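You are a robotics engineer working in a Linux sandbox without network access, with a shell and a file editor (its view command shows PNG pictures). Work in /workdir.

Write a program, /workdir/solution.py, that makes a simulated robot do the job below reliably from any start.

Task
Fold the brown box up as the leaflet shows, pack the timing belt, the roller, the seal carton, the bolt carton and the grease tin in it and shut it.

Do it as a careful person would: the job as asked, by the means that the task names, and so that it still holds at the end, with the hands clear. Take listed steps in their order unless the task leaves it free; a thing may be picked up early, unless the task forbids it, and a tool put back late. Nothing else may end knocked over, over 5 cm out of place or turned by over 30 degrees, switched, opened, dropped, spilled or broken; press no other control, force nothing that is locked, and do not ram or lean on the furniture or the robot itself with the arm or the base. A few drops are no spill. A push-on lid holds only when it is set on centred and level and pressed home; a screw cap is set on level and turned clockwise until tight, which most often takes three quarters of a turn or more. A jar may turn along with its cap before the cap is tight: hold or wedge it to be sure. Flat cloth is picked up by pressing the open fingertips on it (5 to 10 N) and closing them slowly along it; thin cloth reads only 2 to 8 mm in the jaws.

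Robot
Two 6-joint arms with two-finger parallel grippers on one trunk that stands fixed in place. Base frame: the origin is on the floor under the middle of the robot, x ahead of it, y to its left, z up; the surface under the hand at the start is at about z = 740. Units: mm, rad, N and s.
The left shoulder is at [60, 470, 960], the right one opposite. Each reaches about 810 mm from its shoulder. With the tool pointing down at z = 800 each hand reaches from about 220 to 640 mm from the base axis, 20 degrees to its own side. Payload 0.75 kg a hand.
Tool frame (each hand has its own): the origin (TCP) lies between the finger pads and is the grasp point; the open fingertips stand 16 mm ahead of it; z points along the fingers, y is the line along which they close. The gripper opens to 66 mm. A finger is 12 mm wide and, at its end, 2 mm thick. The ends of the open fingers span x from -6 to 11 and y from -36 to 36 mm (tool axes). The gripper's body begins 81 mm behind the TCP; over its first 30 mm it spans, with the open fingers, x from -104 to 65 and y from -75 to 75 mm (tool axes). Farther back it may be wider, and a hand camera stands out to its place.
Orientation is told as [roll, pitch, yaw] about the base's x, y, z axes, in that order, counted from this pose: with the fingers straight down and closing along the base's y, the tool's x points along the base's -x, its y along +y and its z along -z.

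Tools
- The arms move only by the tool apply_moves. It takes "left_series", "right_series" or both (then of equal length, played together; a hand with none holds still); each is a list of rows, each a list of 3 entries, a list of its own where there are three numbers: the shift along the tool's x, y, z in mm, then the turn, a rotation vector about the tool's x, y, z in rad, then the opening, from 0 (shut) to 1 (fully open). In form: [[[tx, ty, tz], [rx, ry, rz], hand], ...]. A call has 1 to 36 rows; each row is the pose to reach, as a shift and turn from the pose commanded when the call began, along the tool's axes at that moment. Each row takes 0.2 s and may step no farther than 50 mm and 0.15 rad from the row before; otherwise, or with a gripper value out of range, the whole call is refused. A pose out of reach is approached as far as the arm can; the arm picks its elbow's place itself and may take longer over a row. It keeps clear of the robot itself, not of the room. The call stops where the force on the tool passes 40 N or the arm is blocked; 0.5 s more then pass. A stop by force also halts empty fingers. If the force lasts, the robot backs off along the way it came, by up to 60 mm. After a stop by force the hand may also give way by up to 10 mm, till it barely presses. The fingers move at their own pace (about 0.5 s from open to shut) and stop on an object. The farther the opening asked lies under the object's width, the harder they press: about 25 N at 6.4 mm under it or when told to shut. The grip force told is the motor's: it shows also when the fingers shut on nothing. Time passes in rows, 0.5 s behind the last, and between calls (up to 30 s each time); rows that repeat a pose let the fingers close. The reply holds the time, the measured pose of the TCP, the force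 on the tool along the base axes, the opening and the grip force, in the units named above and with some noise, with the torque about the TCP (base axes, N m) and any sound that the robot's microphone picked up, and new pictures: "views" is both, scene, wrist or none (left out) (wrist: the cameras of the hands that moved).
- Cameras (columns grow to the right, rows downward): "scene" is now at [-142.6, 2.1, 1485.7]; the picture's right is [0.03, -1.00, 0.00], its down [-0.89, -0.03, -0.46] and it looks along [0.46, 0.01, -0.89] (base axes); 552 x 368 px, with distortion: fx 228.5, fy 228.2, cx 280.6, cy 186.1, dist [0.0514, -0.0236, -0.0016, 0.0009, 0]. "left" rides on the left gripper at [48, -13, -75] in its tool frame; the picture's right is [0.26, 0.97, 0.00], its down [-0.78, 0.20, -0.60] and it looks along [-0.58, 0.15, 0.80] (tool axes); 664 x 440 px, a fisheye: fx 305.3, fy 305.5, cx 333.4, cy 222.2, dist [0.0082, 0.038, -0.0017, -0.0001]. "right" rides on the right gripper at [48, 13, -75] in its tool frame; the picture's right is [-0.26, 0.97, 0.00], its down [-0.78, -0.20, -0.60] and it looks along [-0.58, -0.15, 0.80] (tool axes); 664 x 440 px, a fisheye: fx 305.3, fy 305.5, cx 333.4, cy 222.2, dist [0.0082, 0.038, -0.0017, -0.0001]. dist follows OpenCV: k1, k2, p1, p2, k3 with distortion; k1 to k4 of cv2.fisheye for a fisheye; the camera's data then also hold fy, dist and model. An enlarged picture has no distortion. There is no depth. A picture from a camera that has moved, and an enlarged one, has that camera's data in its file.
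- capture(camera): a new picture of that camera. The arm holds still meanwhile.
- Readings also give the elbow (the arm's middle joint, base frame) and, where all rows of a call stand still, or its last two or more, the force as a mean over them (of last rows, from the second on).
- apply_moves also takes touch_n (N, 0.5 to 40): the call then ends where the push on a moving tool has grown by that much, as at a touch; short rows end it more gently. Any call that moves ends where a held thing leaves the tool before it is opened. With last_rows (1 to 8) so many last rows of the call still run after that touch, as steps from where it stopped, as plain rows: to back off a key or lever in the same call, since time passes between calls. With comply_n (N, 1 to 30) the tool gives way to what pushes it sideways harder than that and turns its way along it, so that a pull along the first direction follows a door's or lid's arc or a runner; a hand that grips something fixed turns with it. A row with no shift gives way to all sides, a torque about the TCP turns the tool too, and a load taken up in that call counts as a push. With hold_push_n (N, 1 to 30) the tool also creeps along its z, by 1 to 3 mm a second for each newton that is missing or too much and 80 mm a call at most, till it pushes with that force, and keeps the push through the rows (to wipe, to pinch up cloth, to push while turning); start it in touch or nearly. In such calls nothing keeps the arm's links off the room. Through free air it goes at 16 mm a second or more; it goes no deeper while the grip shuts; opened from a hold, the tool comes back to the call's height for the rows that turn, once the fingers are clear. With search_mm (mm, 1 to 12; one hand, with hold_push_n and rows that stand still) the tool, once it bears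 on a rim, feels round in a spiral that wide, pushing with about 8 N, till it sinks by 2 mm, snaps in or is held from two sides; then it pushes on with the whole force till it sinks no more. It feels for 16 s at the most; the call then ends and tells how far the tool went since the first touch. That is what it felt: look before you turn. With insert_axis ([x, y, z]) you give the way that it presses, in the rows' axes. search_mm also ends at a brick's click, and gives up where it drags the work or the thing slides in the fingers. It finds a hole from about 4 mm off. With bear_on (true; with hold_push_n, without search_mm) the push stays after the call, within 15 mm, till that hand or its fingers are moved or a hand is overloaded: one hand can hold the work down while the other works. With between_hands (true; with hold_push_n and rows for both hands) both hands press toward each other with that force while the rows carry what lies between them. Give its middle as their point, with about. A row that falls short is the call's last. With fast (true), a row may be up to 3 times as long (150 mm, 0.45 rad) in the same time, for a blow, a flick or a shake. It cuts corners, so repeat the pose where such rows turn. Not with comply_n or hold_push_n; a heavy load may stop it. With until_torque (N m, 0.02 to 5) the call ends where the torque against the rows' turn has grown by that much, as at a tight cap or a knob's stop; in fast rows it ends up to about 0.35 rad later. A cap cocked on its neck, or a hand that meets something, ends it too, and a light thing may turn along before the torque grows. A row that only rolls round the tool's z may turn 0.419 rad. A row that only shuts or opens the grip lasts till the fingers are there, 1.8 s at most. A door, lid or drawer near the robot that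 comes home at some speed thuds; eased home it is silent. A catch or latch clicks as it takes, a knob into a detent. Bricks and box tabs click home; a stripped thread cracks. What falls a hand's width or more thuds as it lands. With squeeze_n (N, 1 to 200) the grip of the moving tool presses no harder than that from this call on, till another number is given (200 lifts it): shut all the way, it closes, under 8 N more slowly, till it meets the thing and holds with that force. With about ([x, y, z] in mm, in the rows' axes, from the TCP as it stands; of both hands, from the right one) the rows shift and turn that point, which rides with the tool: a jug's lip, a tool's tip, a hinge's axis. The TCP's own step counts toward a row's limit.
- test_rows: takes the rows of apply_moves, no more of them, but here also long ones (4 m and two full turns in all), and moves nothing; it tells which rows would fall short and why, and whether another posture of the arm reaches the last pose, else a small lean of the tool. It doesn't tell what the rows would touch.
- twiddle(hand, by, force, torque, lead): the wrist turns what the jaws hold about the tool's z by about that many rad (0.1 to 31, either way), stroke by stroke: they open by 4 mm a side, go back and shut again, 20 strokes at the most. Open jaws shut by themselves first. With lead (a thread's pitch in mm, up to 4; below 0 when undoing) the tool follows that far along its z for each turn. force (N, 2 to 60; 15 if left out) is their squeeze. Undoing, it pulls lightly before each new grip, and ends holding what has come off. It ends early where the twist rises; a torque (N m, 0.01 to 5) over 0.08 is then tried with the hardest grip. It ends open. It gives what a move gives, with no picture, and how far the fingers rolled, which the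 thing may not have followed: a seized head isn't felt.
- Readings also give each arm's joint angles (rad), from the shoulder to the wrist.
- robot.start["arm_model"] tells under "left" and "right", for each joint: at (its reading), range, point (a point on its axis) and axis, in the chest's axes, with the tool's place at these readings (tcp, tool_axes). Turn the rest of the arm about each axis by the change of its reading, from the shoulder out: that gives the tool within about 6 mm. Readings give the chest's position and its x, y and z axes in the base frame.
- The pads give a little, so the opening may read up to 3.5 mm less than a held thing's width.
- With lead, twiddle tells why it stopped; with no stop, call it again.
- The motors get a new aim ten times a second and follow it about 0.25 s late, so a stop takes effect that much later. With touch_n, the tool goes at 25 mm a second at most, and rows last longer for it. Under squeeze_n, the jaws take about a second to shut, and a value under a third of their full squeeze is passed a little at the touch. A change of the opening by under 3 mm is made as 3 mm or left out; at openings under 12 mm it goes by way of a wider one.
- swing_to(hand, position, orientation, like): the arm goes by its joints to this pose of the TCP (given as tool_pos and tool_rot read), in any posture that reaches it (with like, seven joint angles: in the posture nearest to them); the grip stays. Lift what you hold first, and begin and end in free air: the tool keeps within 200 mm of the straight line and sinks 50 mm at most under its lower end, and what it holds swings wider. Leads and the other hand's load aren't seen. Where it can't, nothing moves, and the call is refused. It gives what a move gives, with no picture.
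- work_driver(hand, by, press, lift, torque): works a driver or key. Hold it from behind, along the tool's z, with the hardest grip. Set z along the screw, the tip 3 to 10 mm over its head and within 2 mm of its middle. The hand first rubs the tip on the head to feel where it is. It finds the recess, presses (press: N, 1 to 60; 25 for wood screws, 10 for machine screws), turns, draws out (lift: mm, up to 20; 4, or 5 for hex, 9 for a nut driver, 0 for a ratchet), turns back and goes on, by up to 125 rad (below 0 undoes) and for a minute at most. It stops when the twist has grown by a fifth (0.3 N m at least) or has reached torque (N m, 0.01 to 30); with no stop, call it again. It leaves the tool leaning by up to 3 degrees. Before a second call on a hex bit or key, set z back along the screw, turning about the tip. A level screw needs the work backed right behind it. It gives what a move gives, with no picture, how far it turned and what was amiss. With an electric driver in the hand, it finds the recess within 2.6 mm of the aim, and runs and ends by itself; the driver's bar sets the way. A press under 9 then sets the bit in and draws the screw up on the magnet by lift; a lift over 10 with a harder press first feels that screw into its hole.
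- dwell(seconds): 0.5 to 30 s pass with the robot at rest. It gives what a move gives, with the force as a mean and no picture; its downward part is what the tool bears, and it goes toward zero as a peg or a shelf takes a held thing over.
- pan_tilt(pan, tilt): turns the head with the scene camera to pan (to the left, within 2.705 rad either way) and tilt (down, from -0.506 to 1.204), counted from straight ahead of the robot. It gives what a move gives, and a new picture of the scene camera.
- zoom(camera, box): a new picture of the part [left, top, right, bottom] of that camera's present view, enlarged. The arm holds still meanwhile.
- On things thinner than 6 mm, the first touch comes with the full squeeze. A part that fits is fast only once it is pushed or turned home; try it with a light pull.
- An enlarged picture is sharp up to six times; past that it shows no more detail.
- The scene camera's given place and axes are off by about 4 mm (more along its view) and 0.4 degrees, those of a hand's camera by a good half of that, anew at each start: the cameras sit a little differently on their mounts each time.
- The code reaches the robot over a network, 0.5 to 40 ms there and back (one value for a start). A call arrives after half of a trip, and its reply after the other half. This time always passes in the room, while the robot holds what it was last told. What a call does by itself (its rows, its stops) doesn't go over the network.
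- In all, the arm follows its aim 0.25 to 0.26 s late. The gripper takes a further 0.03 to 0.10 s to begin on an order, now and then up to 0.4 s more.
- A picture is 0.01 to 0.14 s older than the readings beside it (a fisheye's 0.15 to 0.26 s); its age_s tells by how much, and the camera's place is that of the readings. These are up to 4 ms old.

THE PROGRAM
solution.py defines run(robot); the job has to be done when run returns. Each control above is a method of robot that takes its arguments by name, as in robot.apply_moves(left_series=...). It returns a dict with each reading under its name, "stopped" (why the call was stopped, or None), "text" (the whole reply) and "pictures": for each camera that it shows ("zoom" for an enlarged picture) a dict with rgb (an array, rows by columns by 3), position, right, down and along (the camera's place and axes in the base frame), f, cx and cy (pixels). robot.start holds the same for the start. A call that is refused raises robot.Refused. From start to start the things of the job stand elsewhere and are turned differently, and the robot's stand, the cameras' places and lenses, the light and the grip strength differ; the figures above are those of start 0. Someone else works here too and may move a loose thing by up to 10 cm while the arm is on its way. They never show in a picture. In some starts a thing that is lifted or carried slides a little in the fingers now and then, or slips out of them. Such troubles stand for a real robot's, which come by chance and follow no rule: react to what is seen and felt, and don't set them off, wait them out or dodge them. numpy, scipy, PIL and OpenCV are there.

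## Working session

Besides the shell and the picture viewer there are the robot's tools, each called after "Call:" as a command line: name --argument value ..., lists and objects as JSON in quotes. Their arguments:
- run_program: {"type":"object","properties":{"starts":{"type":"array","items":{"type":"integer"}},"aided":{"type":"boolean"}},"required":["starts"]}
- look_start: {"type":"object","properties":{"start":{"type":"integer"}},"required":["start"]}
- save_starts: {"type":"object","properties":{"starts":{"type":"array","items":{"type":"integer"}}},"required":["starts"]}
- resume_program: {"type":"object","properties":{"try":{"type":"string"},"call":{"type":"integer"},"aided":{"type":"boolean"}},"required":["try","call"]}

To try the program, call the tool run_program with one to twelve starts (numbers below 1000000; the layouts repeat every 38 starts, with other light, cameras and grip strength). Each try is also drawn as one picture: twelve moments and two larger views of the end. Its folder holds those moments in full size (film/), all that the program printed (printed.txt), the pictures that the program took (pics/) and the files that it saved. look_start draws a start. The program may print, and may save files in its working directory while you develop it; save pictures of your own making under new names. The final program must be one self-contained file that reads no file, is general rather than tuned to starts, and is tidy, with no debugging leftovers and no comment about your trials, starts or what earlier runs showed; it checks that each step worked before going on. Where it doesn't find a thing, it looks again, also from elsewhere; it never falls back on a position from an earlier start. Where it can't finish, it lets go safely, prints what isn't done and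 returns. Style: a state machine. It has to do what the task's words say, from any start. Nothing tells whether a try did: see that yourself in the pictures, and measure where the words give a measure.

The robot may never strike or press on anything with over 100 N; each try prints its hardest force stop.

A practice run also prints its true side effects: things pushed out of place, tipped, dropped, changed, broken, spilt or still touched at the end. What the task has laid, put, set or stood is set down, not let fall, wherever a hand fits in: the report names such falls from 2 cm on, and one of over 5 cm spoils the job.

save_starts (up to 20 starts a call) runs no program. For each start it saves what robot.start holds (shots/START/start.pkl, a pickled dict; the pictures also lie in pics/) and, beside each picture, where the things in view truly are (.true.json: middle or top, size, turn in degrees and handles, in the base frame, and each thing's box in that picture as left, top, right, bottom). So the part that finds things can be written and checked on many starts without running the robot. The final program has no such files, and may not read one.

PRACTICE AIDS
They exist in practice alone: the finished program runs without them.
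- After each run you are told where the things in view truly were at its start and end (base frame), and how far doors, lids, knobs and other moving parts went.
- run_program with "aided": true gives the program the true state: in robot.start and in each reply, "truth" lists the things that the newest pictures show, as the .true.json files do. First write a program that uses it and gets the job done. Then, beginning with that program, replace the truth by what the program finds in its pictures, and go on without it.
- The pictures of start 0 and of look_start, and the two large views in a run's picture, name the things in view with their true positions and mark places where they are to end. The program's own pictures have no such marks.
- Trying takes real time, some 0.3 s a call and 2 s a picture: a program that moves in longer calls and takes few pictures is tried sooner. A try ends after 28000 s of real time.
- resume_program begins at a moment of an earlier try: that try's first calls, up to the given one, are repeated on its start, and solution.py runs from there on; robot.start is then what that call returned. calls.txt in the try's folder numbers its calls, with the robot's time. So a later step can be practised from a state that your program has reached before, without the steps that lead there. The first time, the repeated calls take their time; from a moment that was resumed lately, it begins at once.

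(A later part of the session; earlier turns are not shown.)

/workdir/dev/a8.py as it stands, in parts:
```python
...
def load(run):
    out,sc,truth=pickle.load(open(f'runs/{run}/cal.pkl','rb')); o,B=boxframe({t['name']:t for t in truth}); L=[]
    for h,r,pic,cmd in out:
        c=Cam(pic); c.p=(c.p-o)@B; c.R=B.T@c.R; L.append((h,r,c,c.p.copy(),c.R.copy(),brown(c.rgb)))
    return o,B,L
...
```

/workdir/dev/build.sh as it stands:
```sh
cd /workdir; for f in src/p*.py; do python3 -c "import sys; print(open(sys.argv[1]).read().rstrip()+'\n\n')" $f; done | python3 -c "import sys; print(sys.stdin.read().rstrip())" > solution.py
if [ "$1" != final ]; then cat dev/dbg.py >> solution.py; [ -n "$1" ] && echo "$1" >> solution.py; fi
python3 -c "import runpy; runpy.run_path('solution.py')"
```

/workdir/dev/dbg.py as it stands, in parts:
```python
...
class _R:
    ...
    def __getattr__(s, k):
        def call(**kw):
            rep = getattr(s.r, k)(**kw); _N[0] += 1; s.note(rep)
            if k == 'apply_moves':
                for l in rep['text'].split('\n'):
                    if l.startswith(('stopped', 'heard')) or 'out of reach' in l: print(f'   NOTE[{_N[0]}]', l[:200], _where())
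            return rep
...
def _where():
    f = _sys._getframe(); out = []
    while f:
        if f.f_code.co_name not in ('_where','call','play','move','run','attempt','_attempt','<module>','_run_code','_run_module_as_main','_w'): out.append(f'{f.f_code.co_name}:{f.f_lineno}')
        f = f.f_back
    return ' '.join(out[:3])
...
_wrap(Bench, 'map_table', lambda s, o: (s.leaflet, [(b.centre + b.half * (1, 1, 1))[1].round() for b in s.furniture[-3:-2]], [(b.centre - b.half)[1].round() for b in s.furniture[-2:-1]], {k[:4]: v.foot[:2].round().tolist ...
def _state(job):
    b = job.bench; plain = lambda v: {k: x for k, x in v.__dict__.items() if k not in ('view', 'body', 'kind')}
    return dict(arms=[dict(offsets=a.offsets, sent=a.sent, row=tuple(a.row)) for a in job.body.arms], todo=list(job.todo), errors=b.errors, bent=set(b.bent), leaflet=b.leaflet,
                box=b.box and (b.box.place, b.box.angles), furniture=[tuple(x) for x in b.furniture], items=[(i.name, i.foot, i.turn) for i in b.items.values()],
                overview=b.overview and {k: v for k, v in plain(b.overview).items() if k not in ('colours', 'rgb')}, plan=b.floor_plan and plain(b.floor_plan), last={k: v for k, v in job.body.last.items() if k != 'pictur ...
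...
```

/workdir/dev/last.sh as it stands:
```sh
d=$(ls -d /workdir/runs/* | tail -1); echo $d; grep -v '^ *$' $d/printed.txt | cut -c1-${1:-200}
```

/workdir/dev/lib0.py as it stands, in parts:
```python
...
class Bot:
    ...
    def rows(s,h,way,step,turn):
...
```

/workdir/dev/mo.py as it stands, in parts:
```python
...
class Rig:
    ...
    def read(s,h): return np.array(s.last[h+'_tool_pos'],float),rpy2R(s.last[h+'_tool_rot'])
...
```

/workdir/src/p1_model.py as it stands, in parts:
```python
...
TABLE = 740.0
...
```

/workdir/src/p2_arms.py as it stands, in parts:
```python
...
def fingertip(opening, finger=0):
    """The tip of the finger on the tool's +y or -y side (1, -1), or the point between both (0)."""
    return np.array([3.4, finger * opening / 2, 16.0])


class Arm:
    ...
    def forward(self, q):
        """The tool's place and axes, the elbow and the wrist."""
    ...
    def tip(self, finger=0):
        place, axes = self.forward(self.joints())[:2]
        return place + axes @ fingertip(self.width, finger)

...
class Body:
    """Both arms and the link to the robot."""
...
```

```bash
cd /workdir; sed -n '90,94p' runs/072_start13/calls.txt | cut -c1-300; for d in runs/072_start3 runs/072_start19; do echo $d; grep -v '^ *$' $d/printed.txt | grep -v 'look.*\] s ' | cut -c1-200; done; grep -h "map_table\[5" runs/072_*/printed.txt | sed 's/.*scene/scene/'
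```

```text
90 145.2 s apply_moves
91 146.3 s apply_moves
92 147.7 s apply_moves
93 149.1 s apply_moves
94 151.0 s apply_moves
runs/072_start3
== survey the table @call 1 t=1
  map_table[7] (array([664.,  24.]), [np.float64(-638.0)], [np.float64(688.0)], {'timi': [643.0, -273.0], 'roll': [494.0, -349.0], 'seal': [689.0, 357.0], 'bolt': [565.0, 403.0], 'grea': [355.0, 318.0
== calibrate the arms @call 8 t=12
  map_table[56] (array([671.9,  29. ]), [np.float64(-638.0)], [np.float64(700.0)], {'timi': [650.0, -271.0], 'roll': [498.0, -348.0], 'seal': [695.0, 366.0], 'bolt': [569.0, 411.0], 'grea': [356.0, 32
== raise the far side @call 57 t=103
  spot s roller [ 498.1 -348.4  740. ] [ 3.1  4.6 31. ]
  plan[59] ('roller', np.float64(0.94), 'right', (90, 0), array([ 440., -460.,  740.]))
  spot r roller [ 498.7 -349.3  740. ] [ 3.7  3.7 31. ]
  spot s grease tin [355.9 324.4 740. ] [-2.1  1.4 31. ]
  plan[86] ('grease tin', np.float64(0.99), 'left', (90, 0), array([380., 390., 740.]))
  spot l grease tin [357.4 325.7 740. ] [-0.6  2.7 31. ]
  drag[114] [386. -60.   0.]
  look6[123] r q=0.99 at [395.7 -56.1  -0.3] err [1.9 3.1 0.3] fs=-0/0 ffe=0/0 fbe=0/0
  look7[133] r q=0.99 at [395.7 -56.7  -0.4] err [2.1 2.9 0.5] fs=17/17 ffe=0/0 fbe=1/0
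  look8[143] r q=1.00 at [393.9 -58.4  -1.4] err [2.1 3.  0.6] fs=30/30 ffe=1/0 fbe=1/0
  look9[161] r q=0.99 at [394.2 -58.7  -1.4] err [2.4 3.1 0.4] fs=92/92 ffe=-36/-42 fbe=0/-42
== raise the near side @call 164 t=278
  look11[172] r q=0.99 at [395.  -59.6  -1.1] err [2.  3.2 0.4] fbe=-0/-42 ns=-1/0 nfe=-1/0 nbe=1/0
   NOTE[177] stopped in row 11 (right hand): the held thing left the tool; the commanded pose is now the measured one pinch:1179 raise_flap:1236 side:1709
   NOTE[178] stopped in row 1 (right hand): the held thing left the tool; the commanded pose is now the measured one halted:565 pinch:1179 raise_flap:1236
  look12[185] r q=0.99 at [398.  -59.1  -0.8] err [2.  3.1 0.4] fbe=-0/-42 ns=21/21 nfe=0/0 nbe=-1/0
  look13[195] r q=1.00 at [398.6 -58.8  -0.7] err [2.2 3.4 0.4] fbe=-0/-41 ns=33/34 nfe=-0/0 nbe=-1/0
  look14[213] r q=0.99 at [410.7 -55.5   2.9] err [2.1 3.1 0.5] fbe=-0/-41 ns=33/34 nfe=-0/0 nbe=-1/0
  look15[231] r q=0.99 at [421.6 -51.4   6.2] err [2.4 3.4 0.2] fbe=-0/-41 ns=33/34 nfe=-0/0 nbe=-1/0
  look16[249] r q=0.99 at [432.2 -47.3   9.3] err [2.2 3.3 0.5] fbe=-0/-41 ns=34/34 nfe=-0/0 nbe=-1/0
  look17[267] r q=0.99 at [442.4 -41.4  12.6] err [2.4 3.4 0.6] fbe=-0/-41 ns=33/34 nfe=-0/0 nbe=-1/0
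Failed to raise the near side: the near side does not stay up.
== raise the near side @call 287 t=474
  drag[297] [386. -60.   0.]
  drag[309] [386. -60.   0.]
  look21[318] r q=0.99 at [392.7 -60.8   1.7] err [1.7 2.8 0.4] fbe=-0/-41 ns=33/33 nfe=0/0 nbe=-1/0
  look22[336] r q=0.99 at [393.7 -61.3   2.1] err [2.1 3.1 0.5] fbe=-0/-41 ns=92/90 nfe=-38/-36 nbe=-37/-36
Not done: fold the near back ear in, fold the near front ear in, fold the far back ear in, fold the far front ear in, bend the inner wall, lock the front wall, raise the far wing, raise the near wing,
final fs=91 fbe=-41 ns=90 nbe=-36
runs/072_start19
== survey the table @call 1 t=1
  map_table[7] (array([576., -78.]), [np.float64(-738.0)], [np.float64(604.0)], {'timi': [503.0, -427.0], 'roll': [365.0, -463.0], 'seal': [411.0, 390.0], 'bolt': [631.0, 192.0], 'grea': [507.0, 236.0
== calibrate the arms @call 8 t=13
  map_table[56] (array([568., -77.]), [np.float64(-738.0)], [np.float64(596.0)], {'timi': [502.0, -427.0], 'roll': [365.0, -464.0], 'seal': [400.0, 384.0], 'bolt': [619.0, 190.0], 'grea': [497.0, 233.
== raise the far side @call 57 t=109
  spot s timing belt [ 500.8 -426.3  740. ] [6.8 3.7 0.3]
  plan[59] ('timing belt', np.float64(0.93), 'right', (90, 0), array([ 500., -460.,  740.]))
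  spot r timing belt [ 505.6 -426.6  740. ] [11.6  3.4  0.9]
  spot s grease tin [496.1 232.8 740. ] [ 0.1  2.8 26. ]
  plan[84] ('grease tin', np.float64(0.93), 'left', (90, 0), array([500., 390., 740.]))
  spot l grease tin [496.3 234.  740. ] [ 0.3  4.  26. ]
  drag[116] [386. -60.   0.]
  drag[128] [386. -60.   0.]
  look7[137] r q=0.99 at [398.4 -60.5   3.5] err [3.8 2.9 0.5] fs=0/0 ffe=1/1 fbe=1/0
  look8[147] r q=0.99 at [398.7 -60.9   3.5] err [4.1 2.9 0.6] fs=16/16 ffe=0/0 fbe=1/0
  look9[157] r q=0.99 at [398.4 -61.5   3.2] err [3.8 2.7 0.4] fs=32/32 ffe=1/0 fbe=1/0
  look10[175] r q=1.00 at [398.5 -61.4   3.3] err [3.9 3.4 0.4] fs=92/91 ffe=-32/-40 fbe=0/-40
== raise the near side @call 178 t=323
  look12[186] r q=0.99 at [398.7 -61.7   3.5] err [4.1 3.1 0.6] ffe=-34/-40 fbe=-0/-40 ns=-0/0 nfe=-0/0 nbe=0/0
  look13[196] r q=0.99 at [399.2 -61.9   3.5] err [4.2 3.3 0.5] ffe=-34/-40 fbe=-0/-40 ns=24/24 nfe=-0/0 nbe=0/0
  look14[206] r q=0.99 at [399.5 -62.3   3.5] err [4.1 3.1 0.5] ffe=-34/-40 fbe=-0/-40 ns=39/39 nfe=-0/0 nbe=-1/0
  look15[224] r q=0.99 at [400.2 -62.6   3.8] err [3.8 3.4 0.4] ffe=-34/-40 fbe=-0/-40 ns=91/90 nfe=-38/-37 nbe=-37/-37
Not done: fold the near back ear in, fold the near front ear in, fold the far back ear in, fold the far front ear in, bend the inner wall, lock the front wall, raise the far wing, raise the near wing,
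final fs=91 fbe=-40 ns=90 nfe=-37 nbe=-37
scene': array([-4.4, -2.6,  2.5]), 'left': array([-3.6,  2.2,  0.3,  0.1,  0.1, -0. , -2.4,  0.3,  0. ]), 'right': array([ 1.1,  0.4, -2.9,  0.1, -0.3, -0.1,  2.1, -2.3,  2.1])})
scene': array([ 0.5, -0.8, -2.5]), 'left': array([-0.7,  1.1, -2.8, -0.2,  0.2, -0. , -1.2,  0.4,  2.9]), 'right': array([-2.3,  0.5,  1.8,  1.5, -0. , -0.1, -2.2, -1.9,  1. ])})
scene': array([-4.6, -0.1,  4.1]), 'left': array([-1.4, -0. ,  2.9, -0.2, -0.1,  0.2, -0.8,  0.2,  0.5]), 'right': array([-5.1, -0.4,  0.5, -0.1, -0. , -0.2,  1.3, -1.2,  4.1])})
scene': array([ 0.5,  1.4, -0.5]), 'left': array([-3.1,  0.7,  2.3,  0.2, -0.4,  0.3, -1. ,  2.3,  0.4]), 'right': array([ 2.3,  0.4, -5.6, -0.8, -0.6,  0.6,  3.5,  0.1,  3.3])})
```

```bash
cd /workdir; python3 - <<'E'
p='dev/dbg.py'; s=open(p).read()
s=s.replace("def _state(job):","""_play0 = Body.play; _ML = open('moves.txt', 'w') if __name__ != '<run_path>' else None
def _play(s, plans, **o):
    want = {a: rows[-1] for a, rows in plans.items()}
    try: return _play0(s, plans, **o)
    finally:
        out = [f'{_N[0]} {_where()}']
        for a in s.arms:
            row = want.get(a, a.row); P, A = a.forward(row.joints)[:2]; w = P + A @ fingertip(0)
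            if a in want or row.push.any(): out.append(f"| {a.name[0]}{'*' if a in want else ' '} at {(w - (0, 0, TABLE)).round()} err {(a.tip() - w).round(1)} push {row.push.round()} F {np.array(s.last[a.name + '_ft_force']).round()} w {a.width:.1f}/{row.opening:.0f} g {a.squeeze:.0f}")
        with open('moves.txt', 'a') as f: f.write(' '.join(out) + '\\n')
Body.play = _play
def _state(job):""").replace("_play0 = Body.play; _ML = open('moves.txt', 'w') if __name__ != '<run_path>' else None","_play0 = Body.play").replace("('_where','call','play',","('_where','call','play','_play',")
s=s.replace("l[:200], _where())","l.replace('; the commanded pose is now the measured one','').replace(' (the readings are from after the stop)','')[:200], _where())")
open(p,'w').write(s)
E
sh dev/build.sh "STOP_AT='fold the near back ear in'"
```

```text
(no output)
```

Call:
resume_program --try "072_start13" --call 57 --aided true

```text
start 13: the program ran to its end; ended at 505 s after 217 calls; force stops 0; side effects: none; picture: runs/073_start13/film.png
truly, at the start (base frame, mm): brown box middle [442.0, -35.0, 741.0], turned 11.0 degrees; timing belt middle [571.0, -476.0, 753.0], turned 46.0 degrees; brown box inside top [442.0, -34.0, 743.0], turned 11.0 degrees; roller middle [442.0, -368.0, 753.0], turned -108.0 degrees; seal carton middle [327.0, 390.0, 751.0], turned -64.0 degrees; bolt carton middle [462.0, 466.0, 752.0], turned 13.0 degrees; grease tin middle [612.0, 274.0, 752.0], turned -44.0 degrees; brown box left lid wing middle [284.0, 167.0, 741.0], turned to 0.0 degrees (shut 90.0, open 0.0); brown box lid middle [398.0, 187.0, 741.0], turned to 0.0 degrees (shut 90.0, open 0.0); brown box left back ear middle [296.0, 53.0, 741.0], turned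 to 0.0 degrees (shut 90.0, open 0.0); brown box back wall middle [419.0, 78.0, 741.0], turned to -0.0 degrees (shut 90.0, open 0.0); brown box left side middle [319.0, -60.0, 741.0], turned to 0.0 degrees (shut 90.0, open 0.0); brown box lid flap middle [377.0, 291.0, 741.0], turned to 0.0 degrees (shut 90.0, open 0.0); brown box left front ear middle [342.0, -175.0, 741.0], turned to -0.0 degrees (shut 90.0, open 0.0); brown box right lid wing middle [511.0, 212.0, 741.0], turned to 0.0 degrees (shut 90.0, open 0.0); brown box right back ear middle [543.0, 102.0, 741.0], turned to 0.0 degrees (shut 90.0, open 0.0)
truly, at the end (base frame, mm): brown box middle [389.0, -69.0, 741.0], turned 0.0 degrees; timing belt middle [571.0, -476.0, 753.0], turned 46.0 degrees; brown box inside top [389.0, -67.0, 743.0], turned 0.0 degrees; roller middle [408.0, -465.0, 753.0], turned -107.0 degrees; seal carton middle [327.0, 390.0, 751.0], turned -64.0 degrees; bolt carton middle [462.0, 466.0, 752.0], turned 13.0 degrees; grease tin middle [612.0, 274.0, 752.0], turned -44.0 degrees; brown box back wall middle [388.0, 47.0, 742.0], turned to 0.1 degrees (shut 90.0, open 0.0); brown box left side middle [287.0, -70.0, 766.0], turned to 89.8 degrees (shut 90.0, open 0.0); brown box right side middle [490.0, -69.0, 766.0], turned to 91.2 degrees (shut 90.0, open 0.0); brown box left back ear middle [271.0, 40.0, 765.0], turned to -36.2 degrees (shut 90.0, open 0.0); brown box right back ear middle [507.0, 40.0, 766.0], turned to -40.3 degrees (shut 90.0, open 0.0); brown box lid middle [388.0, 157.0, 742.0], turned to -0.1 degrees (shut 90.0, open 0.0); brown box front wall middle [390.0, -185.0, 742.0], turned to 0.0 degrees (shut 90.0, open 0.0); brown box left lid wing middle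 [272.0, 160.0, 742.0], turned to 0.2 degrees (shut 90.0, open 0.0); brown box left front ear middle [271.0, -182.0, 765.0], turned to -36.2 degrees (shut 90.0, open 0.0)
truly, parts that move: brown box left lid wing turns from 90 (shut) to 0 (open) degrees: 0 at the start, 0 to 0.2 on the way, 0.2 at the end; brown box lid turns from 90 (shut) to 0 (open) degrees: 0 at the start, -0.3 to 0 on the way, -0.1 at the end; brown box left back ear turns from 90 (shut) to 0 (open) degrees: 0 at the start, -75.6 to 0.4 on the way, -36.2 at the end; brown box back wall turns from 90 (shut) to 0 (open) degrees: -0 at the start, -0 to 0.3 on the way, 0.1 at the end; brown box left side turns from 90 (shut) to 0 (open) degrees: 0 at the start, 0 to 160.4 on the way, 89.8 at the end; brown box lid flap turns from 90 (shut) to 0 (open) degrees: 0 at the start, 0 to 0.3 on the way, 0.3 at the end; brown box left front ear turns from 90 (shut) to 0 (open) degrees: -0 at the start, -75.6 to -0 on the way, -36.2 at the end; brown box right lid wing turns from 90 (shut) to 0 (open) degrees: 0 at the start, 0 to 0.2 on the way, 0.2 at the end
```

```bash
cd /workdir; sh dev/last.sh 150 | grep -v look; grep -v -E 'travel|wait|sweep' runs/073_start13/moves.txt | sed -E 's/\. / /g; s/\.\]/]/g; s/ +/ /g; s/ [a-z_]+:[0-9]+ \|/ |/' | cut -c1-240 | head -60
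```

```text
/workdir/runs/073_start13
restored /workdir/runs/072_start13/st_102.9_280.pkl 102.9
== raise the far side @call 58 t=104
  spot s roller [ 448.6 -362.3  740. ] [ 6.6  5.7 18. ]
  plan[60] ('roller', np.float64(0.95), 'right', (90, 0), array([ 420., -460.,  740.]))
  spot r roller [ 450.6 -362.4  740. ] [ 8.6  5.6 18. ]
  drag[94] [386. -60.   0.]
  drag[106] [386. -60.   0.]
== raise the near side @call 156 t=284
Failed to raise the near side: the near side does not stay up.
== raise the near side @call 236 t=436
Not done: fold the near back ear in, fold the near front ear in, fold the far back ear in, fold the far front ear in, bend the inner wall, lock the fr
final fs=91 fbe=-40 ns=90 nfe=-36 nbe=-36
63 pick:1487 carry:1516 | r* at [ 451 -362 42] err [-0.1 2.6 -0.9] push [0 0 0] F [ 0 -1 1] w 65.9/66 g 0
64 settle:511 pick:1488 | r* at [ 451 -362 42] err [-0.3 2.7 -1.6] push [-1 -1 1] F [0 0 2] w 65.9/66 g 0
65 settle:511 pick:1488 | r* at [ 451 -362 42] err [-0 1.2 -1.6] push [-1 -2 3] F [2 1 1] w 65.9/66 g 0
66 settle:511 pick:1488 | r* at [ 451 -362 42] err [ 0.1 0.1 -1.9] push [-2 -3 5] F [ 1 -0 1] w 65.9/66 g 0
67 settle:511 pick:1488 | r* at [ 451 -362 42] err [ 0 -0.3 -2 ] push [-3 -3 7] F [ 1 0 -0] w 65.9/66 g 0
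68 pick:1488 carry:1516 | r* at [ 451 -362 10] err [ 0.1 -0.6 2.1] push [-3 -3 7] F [1 0 2] w 65.9/66 g 0
69 settle:511 pick:1491 | r* at [ 451 -362 10] err [ 0 -0.9 1 ] push [-2 -2 4] F [1 0 2] w 65.9/66 g 0
70 settle:511 pick:1491 | r* at [ 451 -362 10] err [-0.4 -0.3 -0.5] push [-2 -2 3] F [1 1 2] w 65.9/66 g 0
71 pick:1491 carry:1516 | r* at [ 451 -362 10] err [-0.6 0.1 -0.7] push [-2 -2 3] F [1 1 4] w 48.2/0 g 25
72 shift:486 carry:1519 | r* at [ 450 -362 49] err [-1.1 2.3 -3.9] push [0 0 0] F [ 1 0 -4] w 48.2/0 g 25
74 set_down:1507 carry:1520 | r* at [ 420 -460 35] err [-1.6 5.3 -3.4] push [0 0 0] F [0 1 0] w 48.2/0 g 25
75 settle:511 set_down:1508 | r* at [ 420 -460 35] err [-1.8 2.2 -4.2] push [-0 -2 3] F [ 0 0 -1] w 48.2/0 g 25
76 settle:511 set_down:1508 | r* at [ 420 -460 35] err [-2.8 0.3 -4.2] push [-0 -3 7] F [ 0 0 -1] w 48.2/0 g 25
77 settle:511 set_down:1508 | r* at [ 420 -460 35] err [-0.9 -0.6 -3.9] push [ 0 -3 11] F [-1 -0 -3] w 48.2/0 g 24
78 settle:511 set_down:1508 | r* at [ 420 -460 35] err [-1.2 -0.7 -3.8] push [-0 -3 15] F [-0 0 -3] w 48.2/0 g 24
79 set_down:1507 carry:1520 | r* at [ 420 -460 18] err [ 3.6 -0.8 4.1] push [-0 -3 15] F [-1 1 -1] w 48.2/0 g 24
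80 settle:511 set_down:1508 | r* at [ 420 -460 18] err [ 3.1 -0.7 3 ] push [-2 -2 11] F [ 1 0 -0] w 48.2/0 g 24
81 settle:511 set_down:1508 | r* at [ 420 -460 18] err [ 0.5 -0.9 0.7] push [-3 -2 9] F [ 1 0 -0] w 48.2/0 g 25
82 settle:511 set_down:1508 | r* at [ 420 -460 18] err [-0.4 0.3 -0.6] push [-3 -2 9] F [-0 0 -0] w 48.2/0 g 25
83 set_down:1509 carry:1520 | r* at [ 420 -460 10] err [-1.6 0.3 -0.7] push [-3 -2 6] F [-1 -1 4] w 48.2/0 g 25
84 set_down:1512 carry:1520 | r* at [ 418 -460 84] err [0.6 1.4 1.1] push [-3 -2 9] F [-0 -0 -3] w 58.0/57 g 0
88 approach:1053 drag:1116 | r* at [452 -54 14] err [-0.1 3.8 1 ] push [0 0 0] F [0 1 1] w 65.9/66 g 0
90 approach:1053 drag:1116 | l* at [398 200 14] err [ 0.6 -3.3 2.7] push [0 0 0] F [1 0 1] w 65.9/66 g 0
91 drag:1117 prepare:1693 | l* at [398 200 4] err [-4.2 0.4 -1.9] push [ 0 0 -20] F [-5 4 25] w 64.7/66 g 0 | r* at [452 -54 4] err [-1.3 0 0.8] push [ 0 0 -20] F [-4 -2 26] w 65.9/66 g 0
92 drag:1131 prepare:1693 | l* at [381 173 2] err [-3.5 -2.5 0.1] push [ -4 -9 -20] F [ 2 8 19] w 65.9/66 g 0 | r* at [378 -88 5] err [-2 -2 -0.1] push [ -9 -4 -20] F [ 8 3 14] w 65.9/66 g 0
93 drag:1131 prepare:1693 | l* at [381 173 2] err [1.4 0.6 0 ] push [ 9 7 -20] F [-11 -4 23] w 64.8/66 g 0 | r* at [378 -88 5] err [-0.2 1.1 -0.4] push [ 6 6 -20] F [-4 -5 18] w 65.9/66 g 0
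94 drag:1132 prepare:1693 | l* at [382 174 72] err [-0.4 -0.9 1.1] push [0 0 0] F [ 1 0 -2] w 65.9/66 g 0 | r* at [378 -87 74] err [-1 1.8 0.6] push [0 0 0] F [ 0 0 -3] w 65.9/66 g 0
99 approach:1053 drag:1116 | r* at [403 -85 14] err [-1.3 4.1 0.1] push [0 0 0] F [0 0 2] w 65.9/66 g 0
101 approach:1053 drag:1116 | l* at [387 175 14] err [-1.2 -1.7 0.7] push [0 0 0] F [-1 0 1] w 65.9/66 g 0
102 drag:1117 prepare:1693 | l* at [387 175 4] err [-4 1 -2.1] push [ 0 0 -20] F [-3 3 20] w 65.4/66 g 0 | r* at [403 -85 4] err [-3.2 0.6 -0.5] push [ 0 0 -20] F [-1 -2 27] w 65.8/66 g 0
103 drag:1131 prepare:1693 | l* at [382 176 2] err [-1.7 0.3 0.2] push [ -2 0 -20] F [ 2 0 16] w 65.7/66 g 0 | r* at [381 -84 4] err [-3.9 1.3 -0.6] push [-10 -0 -20] F [10 2 13] w 65.8/66 g 0
104 drag:1131 prepare:1693 | l* at [382 176 2] err [-1.2 -0.8 0.2] push [ 5 -1 -20] F [-5 0 13] w 65.7/66 g 0 | r* at [381 -84 4] err [ 6.7 -6.7 -0 ] push [ 11 -4 -20] F [-10 4 16] w 65.0/66 g 0
105 drag:1131 prepare:1693 | l* at [382 176 2] err [-0.1 1.2 0.3] push [ 4 2 -20] F [-6 2 16] w 65.7/66 g 0 | r* at [381 -84 4] err [-8.9 4.4 -0.4] push [ -9 9 -20] F [ 7 -9 17] w 65.9/66 g 0
106 drag:1132 prepare:1693 | l* at [382 177 72] err [ 1.5 -1.8 1.3] push [0 0 0] F [ 0 1 -2] w 65.9/66 g 0 | r* at [372 -80 73] err [-2.8 2.4 -2.1] push [0 0 0] F [ 1 0 -1] w 65.9/66 g 0
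111 approach:1053 hold:1082 | l* at [391 -4 17] err [ 0.9 -0.9 0.8] push [0 0 0] F [-2 2 2] w 65.9/66 g 0
112 hold:1083 | l* at [391 -4 7] err [-0.1 1.1 -2.1] push [ 0 0 -28] F [-2 4 27] w 65.7/66 g 0
117 approach:1053 pinch:1167 | l at [391 -4 7] err [-0 1 -2.2] push [ 0 0 -28] F [-5 7 30] w 65.7/66 g 0 | r* at [ 518 -106 12] err [0.1 2.1 0.4] push [0 0 0] F [1 1 2] w 65.9/66 g 0
118 pinch:1168 raise_flap:1236 | l at [391 -4 7] err [ 0.4 0.9 -2.4] push [ 0 0 -28] F [ 1 1 26] w 65.7/66 g 0 | r* at [ 518 -106 3] err [0.1 1.3 0.8] push [ 0 0 -25] F [-2 -1 32] w 65.5/66 g 0
119 pinch:1171 raise_flap:1236 | l at [391 -4 7] err [ 0.2 0.8 -2.3] push [ 0 0 -28] F [-3 5 30] w 65.8/66 g 0 | r* at [ 513 -106 3] err [1.4 1.4 0.6] push [ 0 0 -25] F [ 7 4 17] w 56.6/49 g 10
120 pinch:1179 raise_flap:1236 | l at [391 -4 7] err [-0.5 0.1 -2.1] push [ 0 0 -28] F [-0 2 27] w 65.8/66 g 0 | r* at [ 503 -106 22] err [ 4.4 -0.7 1.1] push [ 0 0 -25] F [11 8 14] w 46.1/45 g 8
121 pinch:1180 raise_flap:1236 | l at [391 -4 7] err [-0.6 -0.1 -2.2] push [ 0 0 -28] F [-3 4 27] w 65.8/66 g 0 | r* at [ 509 -106 27] err [ 3.3 -2.9 1.1] push [ 0 0 -25] F [ 7 2 14] w 62.9/66 g 0
122 pinch:1182 raise_flap:1236 | l at [391 -4 7] err [-0.6 0 -2.2] push [ 0 0 -28] F [-4 7 30] w 65.8/66 g 0 | r* at [ 516 -106 67] err [-0.9 0.6 -3.4] push [0 0 0] F [-1 -0 -2] w 65.9/66 g 0
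127 approach:1053 pinch:1167 | l at [391 -4 7] err [-0.5 -0.1 -2.2] push [ 0 0 -28] F [-2 4 29] w 65.8/66 g 0 | r* at [ 517 -109 12] err [0.6 2.5 0.8] push [0 0 0] F [-0 0 2] w 65.9/66 g 0
128 pinch:1168 raise_flap:1236 | l at [391 -4 7] err [-0.2 -0.1 -2.3] push [ 0 0 -28] F [ 0 1 24] w 65.8/66 g 0 | r* at [ 517 -109 3] err [-0.3 1.3 0.9] push [ 0 0 -25] F [-4 -3 28] w 65.5/66 g 0
129 pinch:1171 raise_flap:1236 | l at [391 -4 7] err [-0.4 -0.2 -2.3] push [ 0 0 -28] F [-2 4 29] w 65.8/66 g 0 | r* at [ 509 -109 3] err [1 1.2 0.9] push [ 0 0 -25] F [ 7 4 17] w 51.1/45 g 10
130 pinch:1179 raise_flap:1236 | l at [391 -4 7] err [-0.6 -0.4 -2.2] push [ 0 0 -28] F [-2 2 28] w 65.8/66 g 0 | r* at [ 499 -109 19] err [4.4 0.8 1.9] push [ 0 0 -25] F [10 6 18] w 40.7/38 g 9
131 pinch:1180 raise_flap:1236 | l at [391 -4 7] err [-0.6 -0.4 -2.2] push [ 0 0 -28] F [-1 3 29] w 65.8/66 g 0 | r* at [ 507 -109 27] err [ 1.6 -1 0.9] push [ 0 0 -25] F [ 6 2 12] w 62.9/66 g 0
132 pinch:1182 raise_flap:1236 | l at [391 -4 7] err [-0.6 -0.4 -2.2] push [ 0 0 -28] F [-2 4 30] w 65.8/66 g 0 | r* at [ 514 -109 66] err [-0.5 -0.5 -4.1] push [0 0 0] F [ 0 0 -2] w 65.7/66 g 0
155 lift_off:1058 release:1698 | l* at [390 -4 80] err [-1 -1.1 -2.4] push [0 0 0] F [-1 -2 -3] w 65.9/66 g 0
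160 approach:1053 hold:1082 | l* at [391 -7 17] err [ 1.1 -0.9 2.2] push [0 0 0] F [-2 2 1] w 65.9/66 g 0
161 hold:1083 | l* at [391 -7 7] err [-0.3 2 -2.4] push [ 0 0 -28] F [-2 9 31] w 65.7/66 g 0
166 approach:1053 pinch:1167 | l at [391 -7 7] err [-0.3 1.8 -2.3] push [ 0 0 -28] F [-2 3 30] w 65.7/66 g 0 | r* at [ 269 -114 12] err [2 3.1 3.4] push [0 0 0] F [0 0 1] w 65.7/66 g 0
167 pinch:1168 raise_flap:1236 | l at [391 -7 7] err [-0.1 1.8 -2.4] push [ 0 0 -28] F [-0 2 27] w 65.7/66 g 0 | r* at [ 269 -114 3] err [-0.1 0.9 -0.3] push [ 0 0 -25] F [-1 -4 28] w 65.4/66 g 0
168 pinch:1171 raise_flap:1236 | l at [391 -7 7] err [-0 1.7 -2.4] push [ 0 0 -28] F [-2 5 28] w 65.7/66 g 0 | r* at [ 274 -114 3] err [-1.5 1 -0.4] push [ 0 0 -25] F [-1 -3 22] w 57.0/49 g 10
169 pinch:1179 raise_flap:1236 | l at [391 -7 7] err [-0.2 1.7 -2.4] push [ 0 0 -28] F [-3 6 30] w 65.7/66 g 0 | r* at [ 284 -114 22] err [ 2.5 0.7 -2.1] push [ 0 0 -25] F [ 0 -0 20] w 44.9/45 g 0
170 pinch:1180 raise_flap:1236 | l at [391 -7 7] err [-0.2 1.7 -2.4] push [ 0 0 -28] F [-3 6 29] w 65.7/66 g 0 | r* at [ 278 -114 27] err [ 1 0.9 -1.2] push [ 0 0 -25] F [ 3 2 15] w 63.6/66 g 0
171 pinch:1182 raise_flap:1236 | l at [391 -7 7] err [-0.2 1.7 -2.4] push [ 0 0 -28] F [-3 6 30] w 65.7/66 g 0 | r* at [ 271 -114 67] err [-1.4 3.4 1 ] push [0 0 0] F [-0 0 -1] w 65.7/66 g 0
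176 approach:1053 pinch:1167 | l at [391 -7 7] err [-0.2 1.6 -2.3] push [ 0 0 -28] F [-3 5 28] w 65.7/66 g 0 | r* at [ 269 -114 12] err [2.2 3.4 3.3] push [0 0 0] F [2 0 1] w 65.7/66 g 0
177 pinch:1168 raise_flap:1236 | l at [391 -7 7] err [-0.1 1.6 -2.4] push [ 0 0 -28] F [ 0 2 26] w 65.7/66 g 0 | r* at [ 269 -114 3] err [ 1.5 0.6 -0.6] push [ 0 0 -25] F [ 1 1 26] w 65.7/66 g 0
178 pinch:1171 raise_flap:1236 | l at [391 -7 7] err [-0.1 1.5 -2.4] push [ 0 0 -28] F [-2 4 28] w 65.7/66 g 0 | r* at [ 274 -114 3] err [-0.7 0.8 -0.3] push [ 0 0 -25] F [-1 -2 22] w 59.1/49 g 10
```

```bash
cd /workdir; grep look runs/073_start13/printed.txt | cut -c1-150 | sed -n '4,30p'; cat > dev/mv.sh <<'E'
# mv.sh run first last [pattern to drop]
awk -v a=$2 -v b=$3 '$1>=a && $1<=b' /workdir/runs/$1/moves.txt | grep -v -E "${4:-travel|wait}" | sed -E 's/\| [lr]  at [^|]*//; s/\. / /g; s/\.\]/]/g; s/ +/ /g; s/ [a-z_]+:[0-9]+ \|/ |/' | cut -c1-200
E
sh dev/mv.sh 073_start13 176 205
```

```text
  look3[109] s q=1.00 at [392.4 -58.6   1.4] err [4.8 4.8 0.5]
  look4[115] r q=1.00 at [392.7 -58.9   1.4] err [4.9 4.7 0.7] fs=-0/0 ffe=0/0 fbe=0/0
  look5[125] r q=0.99 at [391.5 -60.2   0.8] err [5.1 4.8 0.6] fs=21/22 ffe=0/0 fbe=1/0
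  look6[135] r q=0.99 at [391.3 -60.6   0.7] err [5.1 4.6 0.7] fs=34/35 ffe=1/0 fbe=1/0
  look7[153] r q=0.99 at [391.  -61.    0.5] err [5.2 4.8 0.5] fs=94/91 ffe=-32/-40 fbe=0/-40
  look8[158] s q=0.98 at [391.9 -62.3   0.7] err [4.7 4.7 0.7] ffe=-33/-40 fbe=-0/-40
  look9[164] r q=0.99 at [392.4 -62.4   0.7] err [5.2 4.8 0.7] fbe=-0/-40 ns=-1/0 nfe=-1/0 nbe=0/0
  look10[174] r q=0.99 at [392.7 -62.4   0.8] err [5.5 5.  0.6] fbe=-0/-40 ns=-2/0 nfe=-0/0 nbe=1/0
  look11[184] r q=0.99 at [392.7 -62.8   0.7] err [5.3 4.8 0.5] fbe=-0/-40 ns=-2/0 nfe=-0/0 nbe=0/0
  look12[194] r q=0.99 at [392.8 -62.9   0.7] err [5.4 4.9 0.6] fbe=-0/-40 ns=-2/0 nfe=0/0 nbe=0/0
  look13[204] r q=0.99 at [392.9 -63.    0.8] err [5.3 5.  0.6] fbe=-0/-40 ns=-2/0 nfe=0/0 nbe=1/0
  look14[214] r q=0.99 at [392.9 -63.1   0.8] err [5.3 4.9 0.6] fbe=-0/-40 ns=-2/0 nfe=0/0 nbe=0/0
  look15[224] r q=0.99 at [393.  -63.3   0.8] err [5.4 4.9 0.6] fbe=-0/-40 ns=-1/1 nfe=-1/0 nbe=0/0
  look16[237] s q=0.97 at [392.1 -63.3   0.7] err [4.5 4.7 0.6] fbe=-0/-40
  look17[243] r q=0.99 at [393.3 -63.7   0.8] err [5.1 4.9 0.7] fbe=-0/-40 ns=14/15 nfe=-0/0 nbe=1/0
  look18[253] r q=0.99 at [394.1 -63.8   0.9] err [5.9 4.8 0.7] fbe=-0/-40 ns=28/30 nfe=-1/0 nbe=-1/0
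  look19[272] r q=0.99 at [393.1 -64.    0.8] err [4.5 4.6 0.5] fbe=-0/-40 ns=93/90 nfe=-37/-36 nbe=-38/-36
176 approach:1053 pinch:1167 | r* at [ 269 -114 12] err [2.2 3.4 3.3] push [0 0 0] F [2 0 1] w 65.7/66 g 0
177 pinch:1168 raise_flap:1236 | r* at [ 269 -114 3] err [ 1.5 0.6 -0.6] push [ 0 0 -25] F [ 1 1 26] w 65.7/66 g 0
178 pinch:1171 raise_flap:1236 | r* at [ 274 -114 3] err [-0.7 0.8 -0.3] push [ 0 0 -25] F [-1 -2 22] w 59.1/49 g 10
179 pinch:1179 raise_flap:1236 | r* at [ 284 -114 22] err [ 4.4 0.2 -2.4] push [ 0 0 -25] F [ 2 1 18] w 44.0/45 g 0
180 pinch:1180 raise_flap:1236 | r* at [ 278 -114 27] err [ 2.3 0.7 -1 ] push [ 0 0 -25] F [ 5 3 13] w 64.3/66 g 0
181 pinch:1182 raise_flap:1236 | r* at [ 271 -114 67] err [-0.5 2 1.8] push [0 0 0] F [-1 -0 -2] w 65.9/66 g 0
186 approach:1053 pinch:1167 | r* at [ 269 -114 12] err [2.3 3.2 2.5] push [0 0 0] F [-1 0 2] w 65.9/66 g 0
187 pinch:1168 raise_flap:1236 | r* at [ 269 -114 3] err [ 0.5 0.9 -0.4] push [ 0 0 -25] F [-0 -1 30] w 65.9/66 g 0
188 pinch:1171 raise_flap:1236 | r* at [ 274 -114 3] err [-1.1 0.8 -0.5] push [ 0 0 -25] F [-2 -2 22] w 58.0/49 g 9
189 pinch:1179 raise_flap:1236 | r* at [ 284 -114 22] err [ 3.9 0.7 -3.1] push [ 0 0 -25] F [ 2 2 18] w 42.4/45 g 0
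190 pinch:1180 raise_flap:1236 | r* at [ 278 -114 27] err [ 1.7 1 -1 ] push [ 0 0 -25] F [ 4 2 12] w 64.0/66 g 0
191 pinch:1182 raise_flap:1236 | r* at [ 271 -114 67] err [-0.7 2.3 0.5] push [0 0 0] F [-1 1 -2] w 65.8/66 g 0
196 approach:1053 pinch:1167 | r* at [ 269 -115 12] err [0.1 3.3 3 ] push [0 0 0] F [0 1 1] w 65.8/66 g 0
197 pinch:1168 raise_flap:1236 | r* at [ 269 -115 3] err [-2.1 0.7 -0.2] push [ 0 0 -25] F [-1 -3 30] w 65.4/66 g 0
198 pinch:1171 raise_flap:1236 | r* at [ 274 -114 3] err [-2.5 0.5 -0.2] push [ 0 0 -25] F [-1 -0 20] w 55.3/49 g 9
199 pinch:1179 raise_flap:1236 | r* at [ 284 -114 22] err [ 0.8 0.6 -2.1] push [ 0 0 -25] F [-0 -2 21] w 44.9/45 g 0
200 pinch:1180 raise_flap:1236 | r* at [ 279 -114 27] err [-0.5 0.6 -1.1] push [ 0 0 -25] F [ 3 2 15] w 63.7/66 g 0
201 pinch:1182 raise_flap:1236 | r* at [ 271 -115 67] err [-1 2.2 1.3] push [0 0 0] F [ 0 -0 -2] w 65.9/66 g 0
```

```bash
cd /workdir; python3 - <<'E'
import pickle,glob
d=pickle.load(open(sorted(glob.glob('runs/073_start13/st_*'))[-1],'rb'))
print([k for k in d['last']]); print(d['last']['text'][:1200])
E
grep -E 'sweep|hold' runs/073_start13/moves.txt | sed -n '1,20p' | sed -E 's/\| l  at [^|]* F/| lF/; s/\. / /g; s/\.\]/]/g; s/ +/ /g; s/ [a-z_]+:[0-9]+ \|/ |/; s/w 6[^|]*//g'
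```

```text
['stopped', 'text', 'clock', 'left_tool_pos', 'left_tool_rot', 'left_ft_force', 'left_mean force', 'left_ft_torque', 'left_grip_width', 'left_grasp_force', 'left_joint angles', 'left_elbow', 'right_tool_pos', 'right_tool_rot', 'right_ft_force', 'right_mean force', 'right_ft_torque', 'right_grip_width', 'right_grasp_force', 'right_joint angles', 'right_elbow', "right joints allow a turn about the tool's z of", 'chest position', 'chest axes', 'head pan, tilt', 'truth']
clock: 436.2
left_tool_pos: [283.6, 492.8, 1037.6]
left_tool_rot: [-0.054, -0.024, 0.007]
left_ft_force: [1.2, 0.6, -0.5]
left_mean force: [1.03, 0.14, 0.1]
left_ft_torque: [-0.01, -0.07, -0.01]
left_grip_width: 65.9
left_grasp_force: 0.1
left_joint angles: [-0.152, -0.454, 0.0, 2.087, 0.058, 1.492, -0.15]
left_elbow: [-17.2, 458.1, 1255.9]
right_tool_pos: [273.5, -504.6, 1033.6]
right_tool_rot: [-0.005, 0.042, 0.037]
right_ft_force: [3.0, -0.1, 1.3]
right_mean force: [2.86, -0.29, 0.68]
right_ft_torque: [0.03, -0.11, -0.03]
right_grip_width: 65.7
right_grasp_force: 0.0
right_joint angles: [-0.15, -0.443, 0.0, 2.093, -0.012, 1.532, -0.187]
right_elbow: [-14.0, -458.8, 1257.0]
right joints allow a turn about the tool's z of: [3.142, -2.793]
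chest position: [-0.1, 0.0, 960.0]
chest axes: [[1.0, 0.0, 0.0], [0.0, 1.0, 0.0], [0.0, 0.0, 1.0]]
head pan, tilt: [0.0, 0.951]
110 travel:498 approach:1051 | l* at [391 -4 70] err [ 1.1 -1.3 2 ] push [0 0 0] F [-3 2 1] 
111 approach:1053 hold:1082 | l* at [391 -4 17] err [ 0.9 -0.9 0.8] push [0 0 0] F [-2 2 2] 
112 hold:1083 | l* at [391 -4 7] err [-0.1 1.1 -2.1] push [ 0 0 -28] F [-2 4 27] 
136 travel:498 approach:1051 | lF [-2 3 28] | r* at [ 510 -109 70] err [-1.4 3.3 -0.6] push [0 0 0] F [-3 -2 -0] 
137 approach:1053 sweep:1208 | lF [-1 3 28] | r* at [ 510 -109 29] err [0.1 3 1.7] push [0 0 0] F [0 0 1] 
138 sweep:1209 raise_flap:1238 | lF [-1 3 29] | r* at [ 501 -109 21] err [-5.1 5.3 -4.1] push [-6 -0 -4] F [ 7 4 -0] 
139 sweep:1213 raise_flap:1238 | lF [-1 3 29] | r* at [ 485 -110 33] err [-2.9 5 -4.4] push [-3 -0 1] F [ 8 5 -2] 
140 sweep:1213 raise_flap:1238 | lF [-1 3 28] | r* at [ 462 -110 38] err [-3 5 -2.9] push [-7 -0 0] F [ 9 2 -3] 
141 sweep:1213 raise_flap:1238 | lF [-1 2 28] | r* at [ 444 -110 33] err [-4.8 4.1 -4.5] push [-7 -0 -5] F [10 4 -1] 
142 sweep:1213 raise_flap:1238 | lF [-1 3 27] | r* at [ 438 -110 28] err [-2.1 4 -1.6] push [ -8 -0 -10] F [12 4 2] 
143 sweep:1213 raise_flap:1238 | lF [-1 1 27] | r* at [ 433 -110 22] err [1.7 3.5 2.6] push [ -8 -0 -14] F [13 2 7] 
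144 sweep:1213 raise_flap:1238 | lF [-1 0 27] | r* at [ 428 -110 16] err [4.9 3.8 7.1] push [ -7 -0 -15] F [ 8 -1 18] 
145 sweep:1213 raise_flap:1238 | lF [ 0 1 26] | r* at [ 425 -110 11] err [6.8 4.1 9.7] push [ -7 -0 -15] F [ 6 -2 25] 
146 sweep:1213 raise_flap:1238 | lF [-2 2 28] | r* at [ 423 -110 8] err [6.3 3.9 8.2] push [ -7 -0 -15] F [ 7 -1 20] 
147 wait:501 sweep:1218 | lF [ 0 1 27] | r* at [ 423 -110 8] err [5.7 3.7 6.5] push [ -7 -0 -15] F [ 6 -2 25] 
148 sweep:1222 raise_flap:1238 | lF [-1 3 29] | r* at [ 441 -110 30] err [-8.9 6.6 -1.2] push [-4 -0 -2] F [-3 -3 3] 
149 sweep:1222 raise_flap:1238 | lF [-2 3 29] | r* at [ 461 -110 37] err [-0.4 2.7 0.2] push [0 0 0] F [-4 -2 2] 
150 sweep:1225 raise_flap:1238 | lF [-0 4 28] | r* at [ 473 -110 87] err [-1 2.1 -0.7] push [0 0 0] F [-0 -0 -2] 
159 travel:498 approach:1051 | l* at [391 -7 70] err [ 0.1 -0.3 1.1] push [0 0 0] F [-3 3 1] 
160 approach:1053 hold:1082 | l* at [391 -7 17] err [ 1.1 -0.9 2.2] push [0 0 0] F [-2 2 1] 
```

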